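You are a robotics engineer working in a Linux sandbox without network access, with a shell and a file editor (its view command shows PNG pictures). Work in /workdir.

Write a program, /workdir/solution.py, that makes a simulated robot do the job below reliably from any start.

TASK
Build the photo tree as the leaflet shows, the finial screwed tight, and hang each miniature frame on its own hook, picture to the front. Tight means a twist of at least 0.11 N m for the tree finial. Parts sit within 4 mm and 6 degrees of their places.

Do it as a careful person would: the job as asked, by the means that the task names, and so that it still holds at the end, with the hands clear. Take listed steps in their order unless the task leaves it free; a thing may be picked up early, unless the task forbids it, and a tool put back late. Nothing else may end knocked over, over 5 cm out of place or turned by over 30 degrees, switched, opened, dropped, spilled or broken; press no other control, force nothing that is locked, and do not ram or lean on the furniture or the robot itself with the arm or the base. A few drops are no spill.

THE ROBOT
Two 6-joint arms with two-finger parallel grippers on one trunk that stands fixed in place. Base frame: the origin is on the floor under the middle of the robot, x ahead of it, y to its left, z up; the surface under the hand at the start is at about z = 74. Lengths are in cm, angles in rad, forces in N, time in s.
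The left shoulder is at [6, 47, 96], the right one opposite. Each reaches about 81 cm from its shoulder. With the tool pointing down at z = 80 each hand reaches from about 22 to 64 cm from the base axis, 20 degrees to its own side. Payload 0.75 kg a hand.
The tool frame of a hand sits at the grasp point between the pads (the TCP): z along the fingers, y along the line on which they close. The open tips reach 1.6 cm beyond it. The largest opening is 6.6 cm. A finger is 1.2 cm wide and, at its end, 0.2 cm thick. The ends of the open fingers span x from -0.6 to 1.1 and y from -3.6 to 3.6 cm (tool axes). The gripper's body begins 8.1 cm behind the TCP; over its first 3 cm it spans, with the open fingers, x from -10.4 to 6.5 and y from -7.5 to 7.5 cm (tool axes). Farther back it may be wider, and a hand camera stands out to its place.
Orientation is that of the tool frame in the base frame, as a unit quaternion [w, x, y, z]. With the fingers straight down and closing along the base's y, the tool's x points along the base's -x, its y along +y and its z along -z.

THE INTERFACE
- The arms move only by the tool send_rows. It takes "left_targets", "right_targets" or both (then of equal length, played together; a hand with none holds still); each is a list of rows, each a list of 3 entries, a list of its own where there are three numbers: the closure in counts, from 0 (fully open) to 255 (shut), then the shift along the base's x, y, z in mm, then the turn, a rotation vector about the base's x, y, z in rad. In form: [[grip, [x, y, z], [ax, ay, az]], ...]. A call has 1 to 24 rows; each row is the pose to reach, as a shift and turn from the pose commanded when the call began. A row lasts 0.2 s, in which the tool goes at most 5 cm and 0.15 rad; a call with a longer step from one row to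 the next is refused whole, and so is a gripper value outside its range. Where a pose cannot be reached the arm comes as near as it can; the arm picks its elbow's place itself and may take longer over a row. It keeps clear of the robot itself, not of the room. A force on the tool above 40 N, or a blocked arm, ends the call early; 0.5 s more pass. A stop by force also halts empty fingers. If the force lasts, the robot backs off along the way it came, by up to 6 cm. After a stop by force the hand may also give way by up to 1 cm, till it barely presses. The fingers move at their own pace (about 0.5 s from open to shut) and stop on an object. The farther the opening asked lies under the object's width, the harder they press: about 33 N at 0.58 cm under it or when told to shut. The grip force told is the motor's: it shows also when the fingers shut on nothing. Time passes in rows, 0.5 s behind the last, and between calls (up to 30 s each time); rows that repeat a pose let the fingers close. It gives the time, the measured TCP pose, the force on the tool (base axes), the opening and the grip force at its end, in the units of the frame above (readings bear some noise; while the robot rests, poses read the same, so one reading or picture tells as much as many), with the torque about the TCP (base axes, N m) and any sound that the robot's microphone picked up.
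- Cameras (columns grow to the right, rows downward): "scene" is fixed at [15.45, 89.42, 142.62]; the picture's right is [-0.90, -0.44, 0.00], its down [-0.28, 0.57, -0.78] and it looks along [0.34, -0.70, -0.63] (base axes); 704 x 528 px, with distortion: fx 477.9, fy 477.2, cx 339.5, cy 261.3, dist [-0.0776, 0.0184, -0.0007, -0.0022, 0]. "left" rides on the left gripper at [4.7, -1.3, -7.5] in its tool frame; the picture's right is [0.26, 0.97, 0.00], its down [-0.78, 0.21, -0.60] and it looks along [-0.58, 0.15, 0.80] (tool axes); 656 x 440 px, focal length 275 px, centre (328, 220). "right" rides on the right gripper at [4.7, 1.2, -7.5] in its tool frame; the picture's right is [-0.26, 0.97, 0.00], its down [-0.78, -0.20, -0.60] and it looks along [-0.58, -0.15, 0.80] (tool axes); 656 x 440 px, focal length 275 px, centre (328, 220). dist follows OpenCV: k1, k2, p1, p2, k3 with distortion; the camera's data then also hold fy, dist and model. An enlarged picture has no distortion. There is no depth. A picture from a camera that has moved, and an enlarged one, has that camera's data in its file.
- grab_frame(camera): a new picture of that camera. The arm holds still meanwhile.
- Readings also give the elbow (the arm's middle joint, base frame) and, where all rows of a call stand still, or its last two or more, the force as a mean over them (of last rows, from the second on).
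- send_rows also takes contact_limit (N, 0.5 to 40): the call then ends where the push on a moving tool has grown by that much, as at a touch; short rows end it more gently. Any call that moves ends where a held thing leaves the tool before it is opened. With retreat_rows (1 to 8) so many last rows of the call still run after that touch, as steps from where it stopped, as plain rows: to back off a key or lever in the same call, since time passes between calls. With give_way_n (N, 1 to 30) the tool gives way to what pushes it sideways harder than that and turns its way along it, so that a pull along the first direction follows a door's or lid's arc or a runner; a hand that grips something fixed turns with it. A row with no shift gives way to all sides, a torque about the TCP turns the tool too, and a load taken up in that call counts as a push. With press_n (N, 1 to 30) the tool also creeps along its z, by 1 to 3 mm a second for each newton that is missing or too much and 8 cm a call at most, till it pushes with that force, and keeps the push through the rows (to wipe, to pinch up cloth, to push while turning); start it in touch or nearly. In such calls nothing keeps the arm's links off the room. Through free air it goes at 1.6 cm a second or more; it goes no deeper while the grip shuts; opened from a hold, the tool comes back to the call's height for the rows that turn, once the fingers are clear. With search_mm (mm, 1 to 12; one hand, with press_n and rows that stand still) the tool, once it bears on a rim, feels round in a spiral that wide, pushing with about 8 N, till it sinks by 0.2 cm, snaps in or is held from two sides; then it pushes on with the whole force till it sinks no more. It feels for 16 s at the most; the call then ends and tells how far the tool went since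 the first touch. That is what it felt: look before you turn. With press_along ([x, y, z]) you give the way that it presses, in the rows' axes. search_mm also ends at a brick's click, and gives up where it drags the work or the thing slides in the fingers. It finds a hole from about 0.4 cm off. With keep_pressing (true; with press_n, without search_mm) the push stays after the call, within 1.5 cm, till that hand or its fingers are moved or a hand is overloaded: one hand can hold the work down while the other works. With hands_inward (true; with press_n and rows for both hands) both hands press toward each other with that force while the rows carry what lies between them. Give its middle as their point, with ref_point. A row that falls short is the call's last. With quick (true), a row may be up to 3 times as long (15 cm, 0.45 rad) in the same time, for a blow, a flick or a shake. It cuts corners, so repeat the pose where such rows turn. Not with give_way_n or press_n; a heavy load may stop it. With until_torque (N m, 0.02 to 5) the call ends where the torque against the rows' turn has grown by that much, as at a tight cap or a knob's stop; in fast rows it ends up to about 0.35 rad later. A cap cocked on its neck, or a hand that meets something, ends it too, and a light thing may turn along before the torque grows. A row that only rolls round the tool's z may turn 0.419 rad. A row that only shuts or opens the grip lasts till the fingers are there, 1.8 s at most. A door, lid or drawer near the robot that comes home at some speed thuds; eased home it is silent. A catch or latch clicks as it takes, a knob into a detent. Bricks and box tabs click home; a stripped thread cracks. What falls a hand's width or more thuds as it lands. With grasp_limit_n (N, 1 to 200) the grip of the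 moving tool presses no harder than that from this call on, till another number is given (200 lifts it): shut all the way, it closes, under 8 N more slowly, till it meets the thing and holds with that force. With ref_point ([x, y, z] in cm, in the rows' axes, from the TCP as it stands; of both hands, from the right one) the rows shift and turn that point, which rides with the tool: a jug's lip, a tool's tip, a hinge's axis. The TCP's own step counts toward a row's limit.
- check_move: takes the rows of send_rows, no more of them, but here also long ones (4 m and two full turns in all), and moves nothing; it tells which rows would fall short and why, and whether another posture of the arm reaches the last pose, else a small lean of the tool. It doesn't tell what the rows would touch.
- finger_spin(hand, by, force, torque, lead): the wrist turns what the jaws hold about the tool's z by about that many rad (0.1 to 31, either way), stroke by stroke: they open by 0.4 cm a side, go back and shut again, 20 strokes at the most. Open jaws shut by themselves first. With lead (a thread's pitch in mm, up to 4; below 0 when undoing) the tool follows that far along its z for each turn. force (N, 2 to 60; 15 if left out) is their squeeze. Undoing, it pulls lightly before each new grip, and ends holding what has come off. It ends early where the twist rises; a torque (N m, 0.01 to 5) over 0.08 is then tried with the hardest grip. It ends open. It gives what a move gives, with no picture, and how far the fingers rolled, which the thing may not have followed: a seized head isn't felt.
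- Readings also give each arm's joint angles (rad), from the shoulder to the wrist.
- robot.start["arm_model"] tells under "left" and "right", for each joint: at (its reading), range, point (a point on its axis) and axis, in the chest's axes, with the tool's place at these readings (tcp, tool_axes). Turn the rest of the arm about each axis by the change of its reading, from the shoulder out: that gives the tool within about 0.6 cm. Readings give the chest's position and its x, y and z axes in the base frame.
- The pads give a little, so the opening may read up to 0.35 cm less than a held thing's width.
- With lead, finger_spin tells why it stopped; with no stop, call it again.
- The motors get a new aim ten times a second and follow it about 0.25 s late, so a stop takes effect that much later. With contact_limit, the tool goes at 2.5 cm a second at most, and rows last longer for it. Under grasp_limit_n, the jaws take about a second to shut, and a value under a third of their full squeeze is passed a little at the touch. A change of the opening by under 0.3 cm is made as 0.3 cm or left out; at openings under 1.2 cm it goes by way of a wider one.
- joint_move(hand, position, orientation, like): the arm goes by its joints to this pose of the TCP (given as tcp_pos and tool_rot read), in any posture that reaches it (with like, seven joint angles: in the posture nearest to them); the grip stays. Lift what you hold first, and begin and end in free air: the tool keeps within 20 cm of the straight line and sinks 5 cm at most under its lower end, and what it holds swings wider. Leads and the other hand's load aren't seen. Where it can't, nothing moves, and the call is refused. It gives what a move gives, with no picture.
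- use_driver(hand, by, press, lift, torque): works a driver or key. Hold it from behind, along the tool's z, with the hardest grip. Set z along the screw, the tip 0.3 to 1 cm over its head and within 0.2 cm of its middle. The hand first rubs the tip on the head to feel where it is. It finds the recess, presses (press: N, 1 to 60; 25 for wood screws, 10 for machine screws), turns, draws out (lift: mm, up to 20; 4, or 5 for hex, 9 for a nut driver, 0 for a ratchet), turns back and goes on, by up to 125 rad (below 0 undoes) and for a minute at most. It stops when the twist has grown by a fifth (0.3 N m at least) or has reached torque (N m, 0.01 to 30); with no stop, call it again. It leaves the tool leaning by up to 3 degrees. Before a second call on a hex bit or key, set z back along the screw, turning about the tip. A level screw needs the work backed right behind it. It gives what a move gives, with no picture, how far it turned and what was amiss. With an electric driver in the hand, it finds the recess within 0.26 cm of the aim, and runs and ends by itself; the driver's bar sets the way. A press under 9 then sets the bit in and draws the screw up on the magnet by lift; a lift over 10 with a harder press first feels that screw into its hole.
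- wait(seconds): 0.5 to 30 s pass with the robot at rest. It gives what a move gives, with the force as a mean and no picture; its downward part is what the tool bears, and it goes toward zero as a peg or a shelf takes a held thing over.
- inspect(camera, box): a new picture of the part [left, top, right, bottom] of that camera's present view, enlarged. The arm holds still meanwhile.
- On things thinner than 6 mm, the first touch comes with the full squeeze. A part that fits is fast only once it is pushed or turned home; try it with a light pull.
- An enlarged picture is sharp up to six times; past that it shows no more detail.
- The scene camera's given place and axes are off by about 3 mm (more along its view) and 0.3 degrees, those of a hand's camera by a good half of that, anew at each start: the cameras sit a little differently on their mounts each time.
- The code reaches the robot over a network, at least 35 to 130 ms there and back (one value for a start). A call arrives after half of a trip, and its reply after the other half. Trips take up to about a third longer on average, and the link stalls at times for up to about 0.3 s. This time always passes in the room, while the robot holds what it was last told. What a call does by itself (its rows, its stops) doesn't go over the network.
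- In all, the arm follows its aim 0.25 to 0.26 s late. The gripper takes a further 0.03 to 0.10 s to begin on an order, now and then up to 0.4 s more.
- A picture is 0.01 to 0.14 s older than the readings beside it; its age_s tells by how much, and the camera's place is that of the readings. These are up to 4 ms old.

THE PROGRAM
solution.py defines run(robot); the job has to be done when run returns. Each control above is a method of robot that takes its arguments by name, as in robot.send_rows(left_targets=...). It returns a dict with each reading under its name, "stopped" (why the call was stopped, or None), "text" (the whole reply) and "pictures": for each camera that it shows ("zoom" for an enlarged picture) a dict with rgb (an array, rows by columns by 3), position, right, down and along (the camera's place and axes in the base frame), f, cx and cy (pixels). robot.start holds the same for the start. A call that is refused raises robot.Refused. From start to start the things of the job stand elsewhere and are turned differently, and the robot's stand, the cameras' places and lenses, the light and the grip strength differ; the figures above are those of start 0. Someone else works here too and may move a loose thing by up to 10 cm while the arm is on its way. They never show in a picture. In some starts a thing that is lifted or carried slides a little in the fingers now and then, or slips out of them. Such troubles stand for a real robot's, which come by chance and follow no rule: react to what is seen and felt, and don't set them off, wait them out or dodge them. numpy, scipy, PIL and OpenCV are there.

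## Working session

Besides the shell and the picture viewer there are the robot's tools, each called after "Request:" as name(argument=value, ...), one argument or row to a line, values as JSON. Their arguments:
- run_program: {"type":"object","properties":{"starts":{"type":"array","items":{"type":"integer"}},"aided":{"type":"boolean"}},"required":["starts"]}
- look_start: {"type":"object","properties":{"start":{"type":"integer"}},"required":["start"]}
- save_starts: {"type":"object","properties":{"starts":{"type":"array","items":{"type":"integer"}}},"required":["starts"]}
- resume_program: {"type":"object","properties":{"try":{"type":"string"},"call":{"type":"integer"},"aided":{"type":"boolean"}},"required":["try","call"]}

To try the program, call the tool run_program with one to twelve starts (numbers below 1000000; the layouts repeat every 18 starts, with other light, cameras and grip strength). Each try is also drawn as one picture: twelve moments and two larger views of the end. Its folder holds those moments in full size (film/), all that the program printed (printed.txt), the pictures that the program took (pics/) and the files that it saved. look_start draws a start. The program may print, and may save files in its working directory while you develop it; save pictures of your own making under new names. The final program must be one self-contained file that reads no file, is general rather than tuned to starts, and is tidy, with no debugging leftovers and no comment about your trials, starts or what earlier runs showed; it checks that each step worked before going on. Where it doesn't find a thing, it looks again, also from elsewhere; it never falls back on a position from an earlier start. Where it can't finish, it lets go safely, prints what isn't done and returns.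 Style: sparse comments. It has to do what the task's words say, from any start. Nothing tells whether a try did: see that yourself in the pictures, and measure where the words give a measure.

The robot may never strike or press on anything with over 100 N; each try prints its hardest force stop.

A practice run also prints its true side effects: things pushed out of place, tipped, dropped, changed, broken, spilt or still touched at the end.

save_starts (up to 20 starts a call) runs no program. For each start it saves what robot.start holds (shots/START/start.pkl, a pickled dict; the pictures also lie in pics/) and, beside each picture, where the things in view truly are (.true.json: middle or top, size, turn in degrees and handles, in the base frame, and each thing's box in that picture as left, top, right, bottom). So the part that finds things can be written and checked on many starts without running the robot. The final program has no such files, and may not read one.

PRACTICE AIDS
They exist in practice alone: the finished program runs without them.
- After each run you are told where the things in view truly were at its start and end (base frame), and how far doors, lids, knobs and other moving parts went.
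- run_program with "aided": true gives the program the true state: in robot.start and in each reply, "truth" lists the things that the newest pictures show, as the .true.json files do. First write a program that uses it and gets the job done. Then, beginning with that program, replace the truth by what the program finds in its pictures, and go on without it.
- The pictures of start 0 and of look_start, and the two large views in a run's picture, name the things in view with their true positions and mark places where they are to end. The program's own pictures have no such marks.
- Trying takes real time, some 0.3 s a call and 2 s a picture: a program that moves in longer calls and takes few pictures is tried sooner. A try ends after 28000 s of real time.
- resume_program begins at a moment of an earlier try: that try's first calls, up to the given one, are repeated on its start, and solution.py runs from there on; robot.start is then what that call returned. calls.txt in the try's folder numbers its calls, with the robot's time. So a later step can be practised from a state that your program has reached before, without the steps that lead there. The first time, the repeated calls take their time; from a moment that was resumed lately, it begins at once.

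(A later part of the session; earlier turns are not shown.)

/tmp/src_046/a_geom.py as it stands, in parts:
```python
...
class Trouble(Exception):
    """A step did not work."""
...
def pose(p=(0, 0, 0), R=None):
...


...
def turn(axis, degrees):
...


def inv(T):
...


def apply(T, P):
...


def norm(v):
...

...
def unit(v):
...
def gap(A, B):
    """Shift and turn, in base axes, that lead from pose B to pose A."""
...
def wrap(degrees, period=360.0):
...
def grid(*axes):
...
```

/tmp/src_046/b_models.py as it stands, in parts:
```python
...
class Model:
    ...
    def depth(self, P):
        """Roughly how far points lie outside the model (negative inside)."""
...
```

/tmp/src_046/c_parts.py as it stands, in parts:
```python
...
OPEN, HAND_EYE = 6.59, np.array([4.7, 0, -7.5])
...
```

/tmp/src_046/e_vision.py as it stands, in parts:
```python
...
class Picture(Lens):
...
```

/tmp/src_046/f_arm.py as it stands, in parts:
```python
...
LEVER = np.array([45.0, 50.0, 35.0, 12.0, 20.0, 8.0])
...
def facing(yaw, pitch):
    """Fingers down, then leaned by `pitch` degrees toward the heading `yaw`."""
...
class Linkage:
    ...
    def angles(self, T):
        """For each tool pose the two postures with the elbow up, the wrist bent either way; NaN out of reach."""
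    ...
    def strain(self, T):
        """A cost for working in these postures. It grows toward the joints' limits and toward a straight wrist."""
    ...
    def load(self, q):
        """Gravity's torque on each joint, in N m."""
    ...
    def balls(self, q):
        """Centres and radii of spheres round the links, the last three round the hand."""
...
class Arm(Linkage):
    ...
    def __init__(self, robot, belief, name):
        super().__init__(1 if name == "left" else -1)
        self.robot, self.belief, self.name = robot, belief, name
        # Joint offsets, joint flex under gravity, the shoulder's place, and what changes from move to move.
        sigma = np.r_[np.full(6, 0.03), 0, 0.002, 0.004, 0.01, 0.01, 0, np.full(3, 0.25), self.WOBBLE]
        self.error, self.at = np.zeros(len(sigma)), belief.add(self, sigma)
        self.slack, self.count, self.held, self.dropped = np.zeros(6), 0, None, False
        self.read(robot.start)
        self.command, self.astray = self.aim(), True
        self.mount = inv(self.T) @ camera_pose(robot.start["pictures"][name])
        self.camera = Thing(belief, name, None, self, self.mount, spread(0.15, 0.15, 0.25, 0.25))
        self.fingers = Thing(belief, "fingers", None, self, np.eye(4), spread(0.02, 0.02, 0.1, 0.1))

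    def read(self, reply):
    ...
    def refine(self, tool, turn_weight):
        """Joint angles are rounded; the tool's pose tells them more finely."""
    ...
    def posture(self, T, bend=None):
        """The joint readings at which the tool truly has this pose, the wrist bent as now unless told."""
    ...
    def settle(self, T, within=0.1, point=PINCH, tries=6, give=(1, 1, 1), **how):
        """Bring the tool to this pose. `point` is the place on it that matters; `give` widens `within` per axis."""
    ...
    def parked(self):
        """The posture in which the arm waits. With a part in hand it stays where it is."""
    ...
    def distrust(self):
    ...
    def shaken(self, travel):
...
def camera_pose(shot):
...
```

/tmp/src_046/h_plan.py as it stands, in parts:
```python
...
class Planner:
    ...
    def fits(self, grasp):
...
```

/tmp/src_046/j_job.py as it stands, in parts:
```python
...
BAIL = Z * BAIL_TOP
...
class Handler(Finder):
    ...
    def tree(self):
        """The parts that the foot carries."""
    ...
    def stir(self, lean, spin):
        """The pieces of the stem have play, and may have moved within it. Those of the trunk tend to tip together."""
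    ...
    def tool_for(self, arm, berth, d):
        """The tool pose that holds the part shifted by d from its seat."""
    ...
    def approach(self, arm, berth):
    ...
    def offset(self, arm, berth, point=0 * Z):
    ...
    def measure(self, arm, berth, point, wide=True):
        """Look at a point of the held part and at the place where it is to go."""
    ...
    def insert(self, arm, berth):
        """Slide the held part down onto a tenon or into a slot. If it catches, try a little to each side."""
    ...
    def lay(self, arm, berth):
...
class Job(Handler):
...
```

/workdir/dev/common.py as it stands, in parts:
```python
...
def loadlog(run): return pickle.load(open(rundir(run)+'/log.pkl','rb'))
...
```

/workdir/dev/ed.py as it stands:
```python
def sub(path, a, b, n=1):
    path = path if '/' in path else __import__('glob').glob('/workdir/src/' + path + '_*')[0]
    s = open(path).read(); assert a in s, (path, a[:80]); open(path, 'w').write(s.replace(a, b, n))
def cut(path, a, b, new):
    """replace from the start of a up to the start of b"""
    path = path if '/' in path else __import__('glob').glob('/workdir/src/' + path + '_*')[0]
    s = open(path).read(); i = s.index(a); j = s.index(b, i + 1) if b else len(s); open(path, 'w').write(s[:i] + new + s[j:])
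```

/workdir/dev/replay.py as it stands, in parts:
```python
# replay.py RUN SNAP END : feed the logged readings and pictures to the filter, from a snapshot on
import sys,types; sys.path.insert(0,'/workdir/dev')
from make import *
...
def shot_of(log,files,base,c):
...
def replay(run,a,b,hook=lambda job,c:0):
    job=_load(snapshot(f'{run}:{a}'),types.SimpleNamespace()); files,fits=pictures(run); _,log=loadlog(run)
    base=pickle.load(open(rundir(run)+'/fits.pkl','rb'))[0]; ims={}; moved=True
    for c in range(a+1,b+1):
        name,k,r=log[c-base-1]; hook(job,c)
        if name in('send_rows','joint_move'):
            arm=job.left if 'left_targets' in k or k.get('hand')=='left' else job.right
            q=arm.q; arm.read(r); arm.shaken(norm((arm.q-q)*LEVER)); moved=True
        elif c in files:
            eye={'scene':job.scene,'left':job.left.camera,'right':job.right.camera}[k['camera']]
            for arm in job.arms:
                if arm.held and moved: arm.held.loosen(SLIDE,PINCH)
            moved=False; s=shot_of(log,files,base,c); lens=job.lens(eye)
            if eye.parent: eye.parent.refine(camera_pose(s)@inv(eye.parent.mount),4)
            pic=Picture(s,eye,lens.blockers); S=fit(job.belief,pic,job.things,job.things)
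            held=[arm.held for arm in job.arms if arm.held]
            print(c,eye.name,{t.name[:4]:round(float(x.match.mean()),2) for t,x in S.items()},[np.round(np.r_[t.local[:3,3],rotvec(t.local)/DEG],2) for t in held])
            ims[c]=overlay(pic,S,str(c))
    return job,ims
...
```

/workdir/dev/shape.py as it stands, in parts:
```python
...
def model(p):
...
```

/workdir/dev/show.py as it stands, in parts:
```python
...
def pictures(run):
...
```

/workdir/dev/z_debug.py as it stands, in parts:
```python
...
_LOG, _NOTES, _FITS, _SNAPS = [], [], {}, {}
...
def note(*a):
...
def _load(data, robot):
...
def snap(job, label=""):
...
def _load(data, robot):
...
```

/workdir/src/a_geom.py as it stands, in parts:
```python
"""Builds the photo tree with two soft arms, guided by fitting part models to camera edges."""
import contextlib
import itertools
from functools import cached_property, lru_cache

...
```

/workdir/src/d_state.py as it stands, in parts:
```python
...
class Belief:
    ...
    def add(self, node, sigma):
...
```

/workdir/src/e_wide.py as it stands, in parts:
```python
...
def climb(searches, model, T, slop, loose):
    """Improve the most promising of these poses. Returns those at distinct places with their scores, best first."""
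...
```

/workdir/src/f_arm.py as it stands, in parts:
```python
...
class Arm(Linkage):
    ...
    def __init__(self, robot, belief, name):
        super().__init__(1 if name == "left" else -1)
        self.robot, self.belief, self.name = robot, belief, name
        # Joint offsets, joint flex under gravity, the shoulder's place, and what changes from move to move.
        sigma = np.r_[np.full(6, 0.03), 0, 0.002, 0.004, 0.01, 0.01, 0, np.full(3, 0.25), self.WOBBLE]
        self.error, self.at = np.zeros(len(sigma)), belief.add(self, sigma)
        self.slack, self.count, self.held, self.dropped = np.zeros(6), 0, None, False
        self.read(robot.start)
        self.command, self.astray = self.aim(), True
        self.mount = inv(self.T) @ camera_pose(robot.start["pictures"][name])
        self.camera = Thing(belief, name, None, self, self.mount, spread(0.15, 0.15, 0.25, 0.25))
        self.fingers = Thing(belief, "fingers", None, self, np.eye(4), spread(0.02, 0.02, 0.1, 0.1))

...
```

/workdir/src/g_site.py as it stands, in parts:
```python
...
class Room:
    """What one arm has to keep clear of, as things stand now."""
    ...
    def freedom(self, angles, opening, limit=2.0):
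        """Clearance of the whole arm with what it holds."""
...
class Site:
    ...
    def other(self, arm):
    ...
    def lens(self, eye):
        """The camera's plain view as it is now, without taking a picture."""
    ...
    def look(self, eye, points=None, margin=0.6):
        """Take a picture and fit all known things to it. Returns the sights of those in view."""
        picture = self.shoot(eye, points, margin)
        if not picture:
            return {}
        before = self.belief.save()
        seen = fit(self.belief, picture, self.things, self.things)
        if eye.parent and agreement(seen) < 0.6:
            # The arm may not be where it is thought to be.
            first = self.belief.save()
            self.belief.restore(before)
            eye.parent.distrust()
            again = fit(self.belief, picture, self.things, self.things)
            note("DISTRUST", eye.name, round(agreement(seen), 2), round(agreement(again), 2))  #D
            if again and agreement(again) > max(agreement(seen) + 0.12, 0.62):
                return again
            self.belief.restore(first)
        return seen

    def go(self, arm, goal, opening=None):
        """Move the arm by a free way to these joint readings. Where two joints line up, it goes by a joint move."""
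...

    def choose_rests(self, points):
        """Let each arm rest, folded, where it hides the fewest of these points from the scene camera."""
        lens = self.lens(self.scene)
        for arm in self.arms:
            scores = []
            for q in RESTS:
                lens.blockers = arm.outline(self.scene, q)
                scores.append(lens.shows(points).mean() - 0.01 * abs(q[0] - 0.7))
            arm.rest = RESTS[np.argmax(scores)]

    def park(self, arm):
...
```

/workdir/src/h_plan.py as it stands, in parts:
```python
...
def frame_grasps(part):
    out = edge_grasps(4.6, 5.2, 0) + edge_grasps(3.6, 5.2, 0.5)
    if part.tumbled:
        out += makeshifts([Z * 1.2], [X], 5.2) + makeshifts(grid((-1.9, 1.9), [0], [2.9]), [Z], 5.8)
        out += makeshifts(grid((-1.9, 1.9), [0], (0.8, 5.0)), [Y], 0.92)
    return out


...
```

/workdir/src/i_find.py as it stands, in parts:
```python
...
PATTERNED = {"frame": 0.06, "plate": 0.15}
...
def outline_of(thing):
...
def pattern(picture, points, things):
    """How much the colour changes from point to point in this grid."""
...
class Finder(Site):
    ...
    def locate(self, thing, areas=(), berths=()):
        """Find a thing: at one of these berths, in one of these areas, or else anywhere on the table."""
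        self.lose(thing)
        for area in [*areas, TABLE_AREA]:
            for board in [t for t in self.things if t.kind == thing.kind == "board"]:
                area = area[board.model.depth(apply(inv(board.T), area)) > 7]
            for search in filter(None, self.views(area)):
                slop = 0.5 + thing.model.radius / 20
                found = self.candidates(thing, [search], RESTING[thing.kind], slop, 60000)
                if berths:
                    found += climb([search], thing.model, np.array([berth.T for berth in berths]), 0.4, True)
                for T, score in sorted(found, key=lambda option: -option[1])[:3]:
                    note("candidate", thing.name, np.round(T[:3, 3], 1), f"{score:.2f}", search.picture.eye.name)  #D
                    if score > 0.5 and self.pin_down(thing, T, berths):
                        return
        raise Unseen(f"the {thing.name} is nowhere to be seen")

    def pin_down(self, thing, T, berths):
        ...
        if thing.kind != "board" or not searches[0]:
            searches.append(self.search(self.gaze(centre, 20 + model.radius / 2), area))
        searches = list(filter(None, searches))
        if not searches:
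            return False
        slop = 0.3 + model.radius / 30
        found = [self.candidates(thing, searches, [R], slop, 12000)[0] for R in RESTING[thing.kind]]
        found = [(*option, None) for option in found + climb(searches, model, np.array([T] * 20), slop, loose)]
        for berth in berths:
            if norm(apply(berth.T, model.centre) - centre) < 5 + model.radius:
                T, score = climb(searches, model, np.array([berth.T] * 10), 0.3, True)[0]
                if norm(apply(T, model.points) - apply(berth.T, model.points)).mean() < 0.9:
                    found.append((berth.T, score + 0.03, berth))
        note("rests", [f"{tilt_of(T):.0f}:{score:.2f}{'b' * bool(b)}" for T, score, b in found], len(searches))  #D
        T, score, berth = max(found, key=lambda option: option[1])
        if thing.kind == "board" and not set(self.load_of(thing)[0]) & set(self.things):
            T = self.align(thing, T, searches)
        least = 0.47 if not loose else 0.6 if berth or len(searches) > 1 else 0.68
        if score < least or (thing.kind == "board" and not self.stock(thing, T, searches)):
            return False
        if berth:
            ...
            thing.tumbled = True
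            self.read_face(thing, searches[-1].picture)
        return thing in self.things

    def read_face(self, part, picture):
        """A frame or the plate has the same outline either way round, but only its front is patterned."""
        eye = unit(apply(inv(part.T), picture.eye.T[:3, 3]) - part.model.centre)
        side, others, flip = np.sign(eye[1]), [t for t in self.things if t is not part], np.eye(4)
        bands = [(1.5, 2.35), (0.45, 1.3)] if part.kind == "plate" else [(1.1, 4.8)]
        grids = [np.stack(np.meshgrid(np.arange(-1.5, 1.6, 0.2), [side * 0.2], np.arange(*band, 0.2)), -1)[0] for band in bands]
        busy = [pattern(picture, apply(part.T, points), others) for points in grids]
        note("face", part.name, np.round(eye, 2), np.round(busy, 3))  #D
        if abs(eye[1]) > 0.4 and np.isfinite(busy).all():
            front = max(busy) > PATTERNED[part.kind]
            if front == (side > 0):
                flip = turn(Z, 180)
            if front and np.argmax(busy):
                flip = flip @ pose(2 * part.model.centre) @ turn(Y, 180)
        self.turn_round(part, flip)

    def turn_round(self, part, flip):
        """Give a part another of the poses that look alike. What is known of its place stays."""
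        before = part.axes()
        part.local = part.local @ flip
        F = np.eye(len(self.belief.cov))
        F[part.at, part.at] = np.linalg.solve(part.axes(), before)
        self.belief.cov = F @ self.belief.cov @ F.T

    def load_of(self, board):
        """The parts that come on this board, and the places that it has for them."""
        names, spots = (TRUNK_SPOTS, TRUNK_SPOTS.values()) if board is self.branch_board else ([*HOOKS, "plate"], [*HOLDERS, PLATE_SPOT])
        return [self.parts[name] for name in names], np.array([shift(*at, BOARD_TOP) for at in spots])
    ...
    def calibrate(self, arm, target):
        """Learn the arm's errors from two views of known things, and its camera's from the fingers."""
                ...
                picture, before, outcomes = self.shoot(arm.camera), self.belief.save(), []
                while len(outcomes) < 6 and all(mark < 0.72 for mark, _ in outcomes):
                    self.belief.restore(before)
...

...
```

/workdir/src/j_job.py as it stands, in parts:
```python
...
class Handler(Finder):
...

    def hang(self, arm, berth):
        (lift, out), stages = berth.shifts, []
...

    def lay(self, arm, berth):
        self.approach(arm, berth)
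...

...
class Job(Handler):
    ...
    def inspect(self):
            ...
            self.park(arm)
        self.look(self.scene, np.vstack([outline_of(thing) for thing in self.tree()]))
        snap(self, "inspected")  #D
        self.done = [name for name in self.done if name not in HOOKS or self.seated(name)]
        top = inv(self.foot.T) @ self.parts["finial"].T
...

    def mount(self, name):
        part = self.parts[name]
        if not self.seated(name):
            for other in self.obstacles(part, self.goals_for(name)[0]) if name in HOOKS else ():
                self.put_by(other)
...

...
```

```bash
cd /workdir && grep -n -A6 "def distrust\|def shaken" src/f_arm.py; cat > /tmp/e3.py <<'E'
import sys; sys.path.insert(0,'/workdir/dev')
from ed import *
sub('f','''        sigma = np.r_[np.full(6, 0.03), 0, 0.002, 0.004, 0.01, 0.01, 0, np.full(3, 0.25), self.WOBBLE]
        self.error, self.at = np.zeros(len(sigma)), belief.add(self, sigma)
''','''        sigma = np.r_[0.01, 0.018, 0.015, 0.07, 0.032, 0.045, 0, 0.002, 0.004, 0.01, 0.01, 0, np.full(3, 0.3), self.WOBBLE]
        self.error, self.at = np.zeros(len(sigma)), belief.add(self, sigma)
        # The tool's place reads better than its turn: the shoulder's offset makes up for the forearm's.
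        F = np.eye(len(belief.cov))
        F[self.at.start, self.at.start + 3] = -0.32
        belief.cov = F @ belief.cov @ F.T
''')
E
cat > /tmp/cal.py <<'E'
import sys,types; sys.path.insert(0,'/workdir/dev')
from replay import *
from replay import _load,_NOTES
import replay
for d in sorted(glob.glob('/workdir/runs/04[67]_*'))[int(sys.argv[1])::2]:
    run=os.path.basename(d); start,log=loadlog(run); files,fits=pictures(run)
    snaps=pickle.load(open(d+'/fits.pkl','rb'))[2]; end=_load(snaps[max(snaps)],types.SimpleNamespace())
    job=Job(types.SimpleNamespace(start=start)); at=[0]
    def advance():
        while not log[at[0]][2].get('pictures'):
            name,k,r=log[at[0]]; arm=job.left if 'left_targets' in k or k.get('hand')=='left' else job.right
            q=arm.q; arm.read(r); arm.shaken(norm((arm.q-q)*LEVER)); at[0]+=1
    def shoot(eye,points=None,margin=0):
        advance(); at[0]+=1; c=at[0]; assert log[c-1][1]['camera']==eye.name,(c,eye.name)
        s=shot_of(log,files,0,c); lens=job.lens(eye)
        if eye.parent: eye.parent.refine(camera_pose(s)@inv(eye.parent.mount),4)
        return Picture(s,eye,lens.blockers)
    def gaze(*a,**k): advance(); return {'left':job.left.camera,'right':job.right.camera}.get(log[at[0]][1]['camera'])
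    job.shoot=shoot; job.gaze=gaze; job.park=lambda arm:advance()
    for arm in job.arms: arm.jaws=lambda *a,**k:None
    del _NOTES[:]
    try:
        for b in (job.branch_board,job.frame_board): job.locate(b)
        job.calibrate(job.right,None); job.calibrate(job.left,None)
    except Exception as e: print('ERR',repr(e))
    print(run[-7:],[n.split('locks')[1].strip() for n in _NOTES if 'locks' in n],[np.round((a.error-b.error)[:6]*1000).astype(int).tolist() for a,b in zip(job.arms,end.arms)],flush=True)
E
(timeout 280 python3 /tmp/cal.py 0 > /tmp/c0.txt 2>&1 & timeout 280 python3 /tmp/cal.py 1 > /tmp/c1.txt 2>&1; wait); cat /tmp/c0.txt /tmp/c1.txt | sort; python3 /tmp/e3.py; echo NEW; (timeout 280 python3 /tmp/cal.py 0 > /tmp/c0.txt 2>&1 & timeout 280 python3 /tmp/cal.py 1 > /tmp/c1.txt 2>&1; wait); cat /tmp/c0.txt /tmp/c1.txt | sort
```

```text
296:    def distrust(self):
297-        offsets = slice(self.at.start, self.at.start + 6)
298-        self.belief.fade(offsets, 1, np.array([0.012, 0.015, 0.015, 0.03, 0.025, 0.025]))
299-
300:    def shaken(self, travel):
301-        keep = np.exp(-travel / 15)
302-        wobble = slice(self.at.stop - 6, self.at.stop)
303-        self.error[15:] *= keep
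304-        self.belief.fade(wobble, keep, np.hypot(self.WOBBLE * np.sqrt(1 - keep ** 2), self.NOISE * min(travel * 5, 1)))
305-        self.frames = None
306-
ERR AssertionError((11, 'scene'))
ERR AssertionError((14, 'scene'))
start54 ['[0.77]', '[0.75]', '[0.76]', '[0.81]'] [[7, 9, -14, 4, 3, 8], [-21, -1, -6, 2, 3, -24]]
start55 ['[0.83]', '[0.79]', '[0.8]', '[0.79]'] [[1, -22, 23, 1, -4, 2], [2, -14, 13, 2, -2, 0]]
start56 ['[0.78]', '[0.78]', '[0.75]', '[0.77]'] [[-6, 14, -17, 1, 5, -10], [-3, 6, -8, 3, 3, -3]]
start58 [] [[-13, -4, 1, 33, 35, -33], [-4, -6, 5, 19, 31, -5]]
start59 ['[0.68 0.68 0.68 0.68 0.68 0.68]', '[0.65 0.65 0.65 0.65 0.65 0.65]', '[0.75]', '[0.77]'] [[-16, -3, -3, 4, 1, -18], [0, 9, -8, -1, -1, 2]]
start60 ['[0.74]', '[0.73]', '[0.34 0.34 0.34 0.33 0.34 0.34]', '[0.31 0.3  0.3  0.31 0.3  0.3 ]'] [[-79, -47, 4, 120, 9, -134], [-2, -3, 2, -2, -2, -5]]
start61 [] [[-5, -3, 3, 13, 32, -34], [-3, -4, 1, 27, -19, 10]]
start62 ['[0.58 0.79]', '[0.76]', '[0.75]', '[0.74]'] [[-7, -5, 9, 2, -6, -5], [4, 7, -14, 2, 6, 4]]
start63 ['[0.82]', '[0.77]', '[0.67 0.66 0.67 0.66 0.67 0.67]', '[0.7  0.71 0.7  0.7  0.7  0.71]'] [[-9, -7, 3, -2, -2, -12], [5, -10, 7, 5, 2, 6]]
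start64 ['[0.48 0.47 0.49 0.48 0.48 0.48]', '[0.62 0.62 0.62 0.62 0.62 0.62]', '[0.82]', '[0.86]'] [[-5, 5, -9, 2, 2, -7], [-17, -4, 9, 2, -5, -18]]
start65 ['[0.81]', '[0.78]', '[0.66 0.66 0.66 0.66 0.66 0.66]', '[0.71 0.71 0.71 0.71 0.71 0.71]'] [[6, -12, 21, 3, -6, 4], [-4, -27, 31, 5, -5, -8]]
start67 ['[0.78]', '[0.78]', '[0.71 0.71 0.72 0.71 0.71 0.71]', '[0.8]'] [[21, 18, -15, 1, 13, 20], [-24, -7, 11, -2, -2, -24]]
start69 ['[0.74]', '[0.7 0.7 0.7 0.7 0.7 0.7]', '[0.8]', '[0.83]'] [[-5, 5, -6, 4, -4, -6], [-8, 0, 0, 5, -1, -13]]
start70 ['[0.73]', '[0.67 0.67 0.67 0.67 0.67 0.67]', '[0.65 0.65 0.65 0.65 0.65 0.65]', '[0.82]'] [[-9, -19, 18, 3, -4, -7], [10, -1, -1, 2, -3, 7]]
start71 ['[0.8]', '[0.75]', '[0.86]', '[0.86]'] [[-1, 1, -6, 0, 1, -2], [-4, -11, 8, 0, 0, -3]]
start73 ['[0.74]', '[0.7 0.7 0.7 0.7 0.7 0.7]', '[0.78]', '[0.77]'] [[-16, -15, 10, 2, 1, -14], [5, -6, 2, 2, -1, 1]]
start75 ['[0.8]', '[0.74]', '[0.74]', '[0.79]'] [[-4, -8, 9, 3, -3, -4], [5, -3, -6, 4, 6, 4]]
start76 ['[0.76]', '[0.76]', '[0.74]', '[0.8]'] [[-7, -9, 7, 5, 1, -8], [4, -9, 9, 3, -1, 2]]
start84 ['[0.76]', '[0.8]', '[0.74]', '[0.78]'] [[-11, 1, 0, -1, -3, -14], [12, 8, -17, 2, 9, 15]]
start86 ['[0.74]', '[0.71 0.71 0.71 0.71 0.71 0.71]', '[0.75]', '[0.78]'] [[-10, 6, -4, 1, 1, -10], [-8, 8, -21, 5, 7, -12]]
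NEW
ERR AssertionError((11, 'scene'))
ERR AssertionError((14, 'scene'))
start54 ['[0.78]', '[0.75]', '[0.76]', '[0.82]'] [[2, 4, -5, 4, 0, 2], [-15, 2, -9, 5, 3, -19]]
start55 ['[0.83]', '[0.79]', '[0.8]', '[0.79]'] [[-2, -14, 12, 4, -1, -4], [1, -7, 2, 2, 2, 0]]
start56 ['[0.79]', '[0.77]', '[0.75]', '[0.78]'] [[-4, 5, -2, 0, 0, -8], [2, 3, -3, 2, 1, 3]]
start58 [] [[-13, -4, 1, 33, 35, -33], [-4, -6, 5, 19, 31, -5]]
start59 ['[0.68 0.68 0.68 0.68 0.68 0.68]', '[0.65 0.65 0.65 0.65 0.65 0.65]', '[0.76]', '[0.77]'] [[-10, -1, -6, 6, 2, -14], [1, 2, 3, -1, -4, 4]]
start60 ['[0.74]', '[0.73]', '[0.75]', '[0.74]'] [[2, -37, 8, 2, 6, 3], [0, -2, 1, -2, -2, -3]]
start61 [] [[-5, -3, 3, 13, 32, -34], [-3, -4, 1, 27, -19, 10]]
start62 ['[0.79]', '[0.76]', '[0.75]', '[0.74]'] [[-3, -5, 8, 2, -6, -3], [6, 1, -5, 0, 3, 6]]
start63 ['[0.82]', '[0.77]', '[0.68 0.67 0.67 0.67 0.68 0.67]', '[0.71 0.71 0.71 0.71 0.71 0.71]'] [[-5, -3, -3, 0, -1, -11], [1, -7, 1, 5, 3, 3]]
start64 ['[0.68 0.68 0.68 0.68 0.68 0.68]', '[0.62 0.62 0.62 0.62 0.62 0.62]', '[0.82]', '[0.87]'] [[-5, 2, -3, 4, 0, -7], [-15, 3, 0, 6, -4, -20]]
start65 ['[0.82]', '[0.78]', '[0.67 0.67 0.67 0.67 0.67 0.67]', '[0.7 0.7 0.7 0.7 0.7 0.7]'] [[0, -8, 16, 4, -5, -3], [-2, -16, 14, 6, 0, -5]]
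start67 ['[0.78]', '[0.77]', '[0.73]', '[0.8]'] [[13, 12, -3, 1, 8, 14], [-16, -4, 7, 0, 0, -18]]
start69 ['[0.75]', '[0.7 0.7 0.7 0.7 0.7 0.7]', '[0.8]', '[0.83]'] [[-4, -1, 3, 3, -7, -5], [-6, 0, -1, 6, -1, -12]]
start70 ['[0.74]', '[0.67 0.67 0.67 0.67 0.67 0.67]', '[0.66 0.66 0.66 0.66 0.66 0.66]', '[0.82]'] [[-2, -10, 6, 4, -1, -3], [2, 3, -8, 2, -1, -1]]
start71 ['[0.8]', '[0.75]', '[0.86]', '[0.86]'] [[-1, 0, -5, 1, 1, -3], [-4, -8, 4, 1, 1, -3]]
start73 ['[0.74]', '[0.7 0.7 0.7 0.7 0.7 0.7]', '[0.78]', '[0.78]'] [[-11, -11, 5, 5, 2, -13], [2, -4, 0, 2, 0, 0]]
start75 ['[0.8]', '[0.74]', '[0.74]', '[0.8]'] [[0, -4, 3, 4, -1, -1], [1, -4, -6, 2, 6, 1]]
start76 ['[0.76]', '[0.76]', '[0.75]', '[0.81]'] [[-3, -8, 5, 4, 2, -3], [3, -10, 11, 2, -2, 1]]
start84 ['[0.76]', '[0.8]', '[0.75]', '[0.79]'] [[-7, 5, -7, 1, -1, -12], [8, -1, 1, -1, 1, 13]]
start86 ['[0.74]', '[0.71 0.71 0.71 0.71 0.71 0.71]', '[0.74]', '[0.78]'] [[-8, 5, 0, 2, 0, -9], [-7, 4, -12, 7, 4, -11]]
```

```bash
cd /workdir && cat > /tmp/e4.py <<'E'
import sys; sys.path.insert(0,'/workdir/dev')
from ed import *
cut('f','''        sigma = np.r_[0.01, 0.018''','''        self.slack, self.count''','''        sigma = np.r_[np.zeros(7), 0.002, 0.004, 0.01, 0.01, 0, np.full(3, 0.3), self.WOBBLE]
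        self.error, self.at = np.zeros(len(sigma)), belief.add(self, sigma)
        self.distrust(1)
''')
cut('f','    def distrust(self)','    def shaken','''    def distrust(self, amount):
        """Add doubt to the joint offsets. The tool's place reads better than its turn: the shoulder makes up for the forearm."""
        root = amount * np.diag([0.012, 0.018, 0.016, 0.07, 0.032, 0.045])
        root[0, 3] = -0.32 * root[3, 3]
        self.belief.cov[self.at, self.at][:6, :6] += root @ root.T

''')
sub('g','eye.parent.distrust()','eye.parent.distrust(0.8)')
sub('i','''                while len(outcomes) < 6 and all(mark < 0.72 for mark, _ in outcomes):''','''                while len(outcomes) < 6 and all(mark < 0.73 - 0.02 * len(outcomes) for mark, _ in outcomes):''')

# berths win over a free pose with the same outline
sub('i','''        for berth in berths:
            if norm(apply(berth.T, model.centre) - centre) < 5 + model.radius:
                T, score = climb(searches, model, np.array([berth.T] * 10), 0.3, True)[0]
                if norm(apply(T, model.points) - apply(berth.T, model.points)).mean() < 0.9:
                    found.append((berth.T, score + 0.03, berth))
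''','''        best, top, _ = max(found, key=lambda option: option[1])
        for berth in berths:
            if norm(apply(berth.T, model.centre) - centre) < 5 + model.radius:
                seated = apply(berth.T, model.points)
                T, score = climb(searches, model, np.array([berth.T] * 10), 0.3, True)[0]
                if norm(apply(T, model.points) - seated).mean() < 0.9:
                    found.append((berth.T, score + 0.03, berth))
                unlike = cdist(apply(best, model.points), seated).min(1).max()
                if unlike < 0.9:
                    found.append((berth.T, top + 0.04 * (1 - unlike), berth))
''')
sub('i','''            self.read_face(thing, searches[-1].picture)
''','''            if not self.read_face(thing, searches[-1].picture):
                self.view_face(thing)
''')
cut('i','    def read_face','    def turn_round','''    def read_face(self, part, picture):
        """A frame or the plate has the same outline either way round, but only its front is patterned.

        Tells whether the picture shows enough of a face."""
        eye = unit(apply(inv(part.T), picture.T[:3, 3]) - part.model.centre)
        side, others = np.sign(eye[1]), [t for t in self.things if t is not part]
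        bands = [(1.5, 2.35), (0.45, 1.3)] if part.kind == "plate" else [(1.1, 4.8)]
        grids = [np.stack(np.meshgrid(np.arange(-1.5, 1.6, 0.2), [side * 0.2], np.arange(*band, 0.2)), -1)[0] for band in bands]
        busy = [pattern(picture, apply(part.T, points), others) for points in grids]
        note("face", part.name, np.round(eye, 2), np.round(busy, 3))  #D
        if abs(eye[1]) < 0.42 or np.isnan(busy).any():
            return False
        front = max(busy) > PATTERNED[part.kind]
        if front == (side > 0):
            self.turn_round(part, turn(Z, 180))
        if front and np.argmax(busy):
            self.turn_round(part, pose(2 * part.model.centre) @ turn(Y, 180))
        return True

    def view_face(self, part):
        """Read a part's face from close by with a hand's camera, or else with the scene camera."""
        for eye in (self.gaze(apply(part.T, part.model.centre), 21, across=part.T[:3, 1]), self.scene):
            sight = eye and self.look(eye, outline_of(part), 3).get(part)
            if sight and sight.match.mean() > 0.45 and self.read_face(part, sight.picture):
                return

''')
sub('i','''        part.local = part.local @ flip
''','''        part.local, part.tumbled = part.local @ flip, True
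        if part.berth:
            part.berth = copy.copy(part.berth)
            part.berth.seat = part.berth.seat @ flip
''')
sub('a','import contextlib\n','import contextlib\nimport copy\n')
cut('g','    def gaze(','    def choose_rests','''    def gaze(self, target, distance, arms=None, heading=None, across=None):
        """Bring a hand's camera to look down at the target between its fingers. Returns that camera, if any can.

        With `across`, the normal of a face, it looks at that face at a slant."""
        options, arms = [], [arm for arm in arms or self.arms if not arm.held]
        for arm, (yaw, pitch) in itertools.product(arms, grid(range(-180, 180, 20), range(-25, 36 if across is None else 76, 10))):
            R, ray = facing(yaw, pitch), apply(arm.camera.local, distance * unit(np.array([0, -0.3, 1])))
            T = pose(target - R[:3, :3] @ ray, R)
            aside = 0 if heading is None else abs(wrap(yaw - heading)) / 30
            if across is None or abs(unit(apply(T, HAND_EYE) - target) @ across) > 0.6:
                options.append((arm.strain(T)[0] + abs(pitch + 5) / 20 + aside, arm, T))
        for cost, arm, T in sorted(options, key=lambda option: option[0])[:40]:
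            room = Room(self, arm)
            room.other = self.other(arm).balls(self.other(arm).parked())
            if cost < 20 and room.freedom(arm.angles(T)[0], OPEN) > 1.9:
                self.park(self.other(arm))
                self.go(arm, arm.posture(T, 0), OPEN)
                return arm.camera

''')
cut('j','    def hang(self','    def lay(','''    def guide(self, arm, berth, d):
        """Bring the bail of the held frame to this offset from its seat. The hook gives way easily."""
        for leeway in (0.3, 0.3, 0.7) if d[2] > 0.5 else (0.7,) * 3:
            arm.settle(self.tool_for(arm, berth, d), 0.17, apply(arm.held.local, BAIL), 4)
            self.stir(0.3, 0.3)
            self.measure(arm, berth, BAIL - Z, False)
            if (abs(self.offset(arm, berth, BAIL)[:3] - d) < (0.4, leeway, 0.45)).all():
                return
        raise Trouble(f"the {arm.held.name} frame misses its hook")

    def hang(self, arm, berth):
        (lift, out), stages = berth.shifts, []
        if norm(self.offset(arm, berth, BAIL)[:3]) > 1.6:
            self.approach(arm, berth)
            stages = [out + Y * 0.9, lift]
        self.stir(0.7, 1)
        self.measure(arm, berth, BAIL - Z)
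        for _ in range(3):
            # A bail that bears on the prong would drag the branch along, so it is shifted in the air.
            for d in stages or [0.7 * lift + Y * self.offset(arm, berth, BAIL)[1], 0.7 * lift]:
                self.guide(arm, berth, d)
            self.guide(arm, berth, Z * 0.15)
            stages = []
            if abs(self.offset(arm, berth, BAIL)[1]) < 0.25:
                return

''')
sub('j','''        if not self.seated(name):
            raise Trouble(f"the {name} does not sit right")''','''            if part.tumbled:
                self.view_face(part)
        if not self.seated(name):
            raise Trouble(f"the {name} does not sit right")''')
sub('j','''        self.look(self.scene, np.vstack([outline_of(thing) for thing in self.tree()]))
        snap(self, "inspected")  #D
''','''        for thing, sight in self.look(self.scene, np.vstack([outline_of(thing) for thing in self.tree()])).items():
            if thing.kind == "frame" and self.read_face(thing, sight.picture) and not self.seated(thing.name):
                self.view_face(thing)
        snap(self, "inspected")  #D
''')
E
python3 /tmp/e4.py; sed -i 's/for d in sorted(glob.glob(.\/workdir\/runs\/04\[67\]_\*.))\[int(sys.argv\[1\])::2\]:/for d in sorted(glob.glob("\/workdir\/runs\/"+sys.argv[2]))[int(sys.argv[1])::2]:/' /tmp/cal.py; echo "    print(*_NOTES[:12],sep='\n')" >> /tmp/cal.py; python3 /tmp/cal.py 0 '047_start61' | cut -c1-200
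```

```text
start61 ['[0.77]', '[0.74]', '[0.74]', '[0.78]'] [[1, -12, 12, 6, -3, 0], [1, -2, 0, 2, 1, -2]]
[0] candidate branch board [44.3 35.3 74. ] 0.89 scene
[0] rests ['0:0.89', '0:0.89'] 1
[0] align [0. 0.]
[0] stock [0.86 0.84 0.88] [('low', 1), ('upp', 0), ('thr', 2)]
[0] pinned branch board [44.7 35.5 74.9] -85 0 [0.6]
[0] candidate frame board [ 44.9 -29.8  74. ] 0.66 scene
[0] rests ['0:0.66', '0:0.66'] 1
[0] align [0. 0.]
[0] stock [0.81 0.67 0.76 0.78 0.72 0.3  0.3 ] [('red', 1), ('blu', 3), ('gre', 2), ('yel', 4), ('whi', 5)]
[0] pinned frame board [ 44.7 -30.   74.8] -93 0 [0.71]
[0] locks [0.77]
[0] calibrated {'red': '0.73', 'blue': '0.72', 'green': '0.68', 'yellow': '0.79', 'white': '0.79', 'frame ': '0.82'} [  7.   0.   0. -26.  20. -10.]
```

```bash
cd /workdir && sed -i '$d' /tmp/cal.py && sed 's/\[int(sys.argv\[1\])::2\]:/*8:/' /tmp/cal.py > /tmp/cal2.py && echo "    print(*[n for n in _NOTES if 'cand' in n or 'stock' in n or 'align' in n][3:9],sep='\n')" >> /tmp/cal2.py && sed -i 's/        job.calibrate(job.right,None); job.calibrate(job.left,None)//' /tmp/cal2.py && python3 /tmp/cal2.py 0 '047_start61' | cut -c1-150
```

```text
start61 [] [[-5, -3, 3, 13, 32, -34], [-3, -4, 1, 27, -19, 10]]
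[0] candidate frame board [ 44.9 -29.8  74. ] 0.66 scene
[0] align [0. 0.]
[0] stock [0.81 0.67 0.76 0.78 0.72 0.3  0.3 ] [('red', 1), ('blu', 3), ('gre', 2), ('yel', 4), ('whi', 5)]
ERR AssertionError((14, 'scene'))
start61 [] [[-5, -3, 3, 13, 32, -34], [-3, -4, 1, 27, -19, 10]]
[0] candidate frame board [48.1 35.7 74. ] 0.73 scene
[0] candidate frame board [ 44.7 -29.9  74. ] 0.66 scene
start61 [] [[-5, -3, 3, 13, 32, -34], [-3, -4, 1, 27, -19, 10]]
[0] candidate frame board [ 44.7 -29.9  74. ] 0.66 scene
[0] align [0. 0.]
[0] stock [0.81 0.67 0.76 0.78 0.72 0.3  0.3 ] [('red', 1), ('blu', 3), ('gre', 2), ('yel', 4), ('whi', 5)]
ERR AssertionError((14, 'scene'))
start61 [] [[-5, -3, 3, 13, 32, -34], [-3, -4, 1, 27, -19, 10]]
[0] candidate frame board [41.4 35.4 74. ] 0.78 scene
[0] candidate frame board [ 44.7 -29.9  74. ] 0.66 scene
ERR AssertionError((14, 'scene'))
start61 [] [[-5, -3, 3, 13, 32, -34], [-3, -4, 1, 27, -19, 10]]
[0] candidate frame board [41.3 35.1 74. ] 0.78 scene
[0] candidate frame board [ 44.9 -30.   74. ] 0.66 scene
ERR AssertionError((14, 'scene'))
start61 [] [[-5, -3, 3, 13, 32, -34], [-3, -4, 1, 27, -19, 10]]
[0] candidate frame board [41.5 35.4 74. ] 0.78 scene
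[0] candidate frame board [ 44.9 -30.1  74. ] 0.66 scene
start61 [] [[-5, -3, 3, 13, 32, -34], [-3, -4, 1, 27, -19, 10]]
[0] candidate frame board [ 44.9 -30.1  74. ] 0.66 scene
[0] align [0. 0.]
[0] stock [0.8  0.67 0.75 0.78 0.72 0.3  0.3 ] [('red', 1), ('blu', 3), ('gre', 2), ('yel', 4), ('whi', 5)]
start61 [] [[-5, -3, 3, 13, 32, -34], [-3, -4, 1, 27, -19, 10]]
[0] candidate frame board [ 44.7 -29.9  74. ] 0.66 scene
[0] align [0. 0.]
[0] stock [0.81 0.67 0.75 0.78 0.71 0.3  0.3 ] [('red', 1), ('blu', 3), ('gre', 2), ('yel', 4), ('whi', 5)]
```

```bash
cd /workdir && cat > /tmp/e5.py <<'E'
import sys; sys.path.insert(0,'/workdir/dev')
from ed import *
sub('i','''            for board in [t for t in self.things if t.kind == thing.kind == "board"]:
                area = area[board.model.depth(apply(inv(board.T), area)) > 7]
''','''            boards = [t for t in self.things if t.kind == thing.kind == "board"]
            for board in boards:
                area = area[board.model.depth(apply(inv(board.T), area)) > 7]
''')
sub('i','''                for T, score in sorted(found, key=lambda option: -option[1])[:3]:''','''                found = [option for option in found if all(norm(gap(option[0], board.T)[:2]) > 20 for board in boards)]
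                for T, score in sorted(found, key=lambda option: -option[1])[:3]:''')
E
python3 /tmp/e5.py; python3 dev/make.py 047_start61:1134
```

```text
(no output)
```

Request:
resume_program(
  try="047_start61",
  call=1134,
)

```text
start 61: the program ran to its end; ended at 1791 s after 94 calls; force stops 0; side effects: none; picture: runs/048_start61/film.png
truly, at the start (base frame, cm): plain trunk piece middle [56.6, 27.5, 79.1], turned -84.0 degrees; long branch middle [45.3, 52.2, 75.0], turned 178.0 degrees; plain trunk piece middle [49.6, 26.8, 79.1], turned -84.0 degrees; middle branch middle [48.9, 39.4, 77.5], turned 6.0 degrees; threaded trunk piece middle [42.7, 26.1, 78.8], turned -84.0 degrees; short branch middle [61.1, 33.3, 76.3], turned 174.0 degrees; title plate middle [37.6, -29.5, 76.0], turned -93.0 degrees; red miniature frame middle [46.0, -29.9, 78.6], turned -93.0 degrees; blue miniature frame middle [55.0, -22.1, 78.6], turned -93.0 degrees; green miniature frame middle [45.6, -38.2, 78.6], turned -93.0 degrees; yellow miniature frame middle [54.5, -30.3, 78.6], turned -93.0 degrees; white miniature frame middle [54.1, -38.6, 78.6], turned -93.0 degrees; purple miniature frame middle [46.5, -21.6, 78.6], turned -93.0 degrees; tree finial middle [36.7, 24.3, 76.1], turned 51.0 degrees; miniature board middle [45.0, -29.8, 74.8], turned -93.0 degrees; tree foot middle [50.0, 2.0, 75.8], turned -90.0 degrees
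truly, at the end (base frame, cm): plain trunk piece middle [38.0, 8.3, 80.5], turned -70.0 degrees; long branch middle [37.2, 8.0, 84.0], turned -72.0 degrees; plain trunk piece middle [38.1, 8.3, 88.0], turned -68.0 degrees; middle branch middle [37.2, 8.0, 91.5], turned -70.0 degrees; threaded trunk piece middle [38.1, 8.3, 95.2], turned -68.0 degrees; short branch middle [37.2, 8.0, 99.0], turned -71.0 degrees; title plate middle [34.1, 7.0, 76.6], turned -71.0 degrees; red miniature frame middle [32.6, 21.3, 81.5], turned -72.0 degrees; blue miniature frame middle [41.2, -5.4, 81.5], turned -72.0 degrees; green miniature frame middle [33.5, 16.7, 89.0], turned -70.0 degrees; yellow miniature frame middle [40.1, -1.1, 89.0], turned -70.0 degrees; white miniature frame middle [35.2, 12.6, 96.5], turned -70.0 degrees; purple miniature frame middle [38.5, 3.2, 96.5], turned -71.0 degrees; tree finial middle [38.1, 8.3, 100.0], turned 120.0 degrees; branch board middle [45.1, 35.9, 75.4], turned -85.0 degrees; miniature board middle [44.9, -30.0, 74.8], turned -92.0 degrees
calls 94 wall 123 cpu 21
```

```bash
cd /workdir && grep -v "measure\|confirm\|review" runs/048_start61/notes.txt | cut -c1-150 | head -50; python3 dev/make.py 047_start59:1064
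```

```text
[1135] tree [-0.03  0.08] [-1.2   0.51 -0.12] [0.8  0.81 0.82]
[1143] face red [ 0.49 -0.63  0.6 ] [0.25]
[1143] face blue [ 0.32 -0.69  0.65] [0.25]
[1143] face green [ 0.46 -0.68  0.57] [0.17]
[1143] face yellow [ 0.35 -0.73  0.59] [0.27]
[1143] face white [ 0.44 -0.72  0.54] [0.25]
[1143] face purple [ 0.39 -0.73  0.55] [0.01]
[1146] face purple [-0.16  0.68  0.72] [0.01]
[1146] SNAP inspected
[1146] FINAL [-0.03  0.06] [-1.32  0.48  0.01] [[2.0, -0.0], [0.0, -0.0], [-1.0, -0.0], [-0.0, -1.0], [0.0, 1.0], [-1.0, 180.0]] 14
[1146] SNAP purple
[1146] plan purple right ('table', array([ 46.8, -46.7,  74. ])) [-1.    0.    0.    0.   -0.74 -0.67] 15.1
[1158] gripped purple 5.09 5.2 [ 1.1 -0.2  0.  -0.1  0.2 -0.4]
[1162] tree [-0.06  0.04] [-1.52  0.32 -0.23] [0.53 0.77 0.8 ]
[1166] in hand purple 0.78 [ 0.2 -0.1 -0.1  0.1  0.2  0. ]
[1167] face purple [-0.09  0.34  0.94] [0.02]
[1167] SNAP purple in hand
[1167] plan purple right ('table', array([ 46.8, -46.7,  74. ])) [-1.    0.01  0.02 -0.02 -0.74 -0.67] 12.6
[1175]   down [ 0.1 -0.   2.3 -0.1  0.1 -0. ] [1.1, -0.6, 4.2]
[1176]   down [-0.1  0.6  0.7  0.1  0.1 -0. ] [1.5, -3.6, 8.4]
[1177]   down [-0.5  1.6  0.1  0.2  0.2 -0.3] [-12.1, 1.5, 15.4]
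[1181] left purple 0.68 [-0.5  0.8 -0.4 -0.1 -0.4 -0.5]
[1181] plan purple right goal [-1.    0.    0.    0.    0.81 -0.59] 2.5
[1193] gripped purple 5.09 5.2 [ 0.2 -1.  -0.6 -0.1 -0.2  0.1]
[1197] in hand purple 0.69 [ 0.1  0.2  0.5 -0.   0.3 -0.1]
[1198] face purple [-0.11 -0.97  0.23] [0.15]
[1198] SNAP purple in hand
[1198] plan purple right goal [-1.   -0.    0.   -0.    0.81 -0.58] 2.0
[1213] tree [-0.03  0.21] [-1.46  0.75  0.37] [0.71 0.75 0.75]
[1215] left purple 0.68 [ 0.  -1.6  0.1 -0.1 -0.  -1. ]
[1217] face purple [ 0.17 -0.68  0.72] [0.13]
[1220] tree [-0.02  0.09] [-1.25  0.5  -0.31] [0.78 0.79 0.81]
[1228] face red [ 0.49 -0.63  0.6 ] [0.26]
[1228] face blue [ 0.32 -0.69  0.65] [0.25]
[1228] face green [ 0.48 -0.69  0.54] [0.18]
[1228] face yellow [ 0.36 -0.73  0.59] [0.28]
[1228] face white [ 0.45 -0.72  0.53] [0.25]
[1228] face purple [ 0.4  -0.73  0.55] [0.15]
[1228] SNAP inspected
[1228] FINAL [-0.02  0.08] [-1.29  0.4  -0.36] [[2.0, -0.0], [-0.0, -0.0], [-3.0, -1.0], [-1.0, -1.0], [-1.0, 0.0], [-1.0, -1.0]] 15
```

Request:
resume_program(
  try="047_start59",
  call=1064,
)

```text
start 59: the program ran to its end; ended at 1561 s after 49 calls; force stops 0; side effects: none; picture: runs/049_start59/film.png
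truly, at the start (base frame, cm): plain trunk piece middle [56.4, 27.0, 79.1], turned -85.0 degrees; long branch middle [44.4, 44.7, 77.5], turned 5.0 degrees; plain trunk piece middle [49.4, 26.4, 79.1], turned -85.0 degrees; middle branch middle [48.9, 39.0, 77.5], turned 5.0 degrees; threaded trunk piece middle [42.4, 25.8, 78.8], turned -85.0 degrees; short branch middle [65.3, 15.6, 75.7], turned 45.0 degrees; title plate middle [39.2, -31.8, 76.0], turned -92.0 degrees; red miniature frame middle [47.7, -32.2, 78.6], turned -92.0 degrees; blue miniature frame middle [56.5, -24.2, 78.6], turned -92.0 degrees; green miniature frame middle [47.3, -40.5, 78.6], turned -92.0 degrees; yellow miniature frame middle [56.2, -32.5, 78.6], turned -92.0 degrees; white miniature frame middle [55.8, -40.8, 78.6], turned -92.0 degrees; purple miniature frame middle [48.0, -23.9, 78.6], turned -92.0 degrees; tree finial middle [43.1, 33.4, 76.1], turned 168.0 degrees; tree foot middle [50.0, 2.0, 75.8], turned -90.0 degrees; miniature board middle [46.7, -32.1, 74.8], turned -92.0 degrees
truly, at the end (base frame, cm): plain trunk piece middle [37.9, 7.8, 80.5], turned -70.0 degrees; long branch middle [37.1, 7.6, 84.0], turned -72.0 degrees; plain trunk piece middle [37.9, 7.8, 88.0], turned -67.0 degrees; middle branch middle [37.1, 7.5, 91.5], turned -69.0 degrees; threaded trunk piece middle [37.9, 7.8, 95.2], turned -69.0 degrees; short branch middle [37.0, 7.5, 99.0], turned -71.0 degrees; title plate middle [34.0, 6.4, 76.6], turned -70.0 degrees; red miniature frame middle [32.3, 20.7, 81.5], turned -71.0 degrees; blue miniature frame middle [40.9, -5.9, 81.5], turned -72.0 degrees; green miniature frame middle [33.5, 16.3, 89.0], turned -70.0 degrees; yellow miniature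 frame middle [39.9, -1.5, 89.0], turned -71.0 degrees; white miniature frame middle [35.1, 12.1, 96.5], turned -70.0 degrees; purple miniature frame middle [38.1, 2.6, 96.5], turned -71.0 degrees; tree finial middle [37.9, 7.8, 100.0], turned 166.0 degrees; branch board middle [45.1, 35.7, 75.4], turned -85.0 degrees; tree foot middle [37.9, 7.8, 75.8], turned -70.0 degrees
calls 49 wall 56 cpu 12
```

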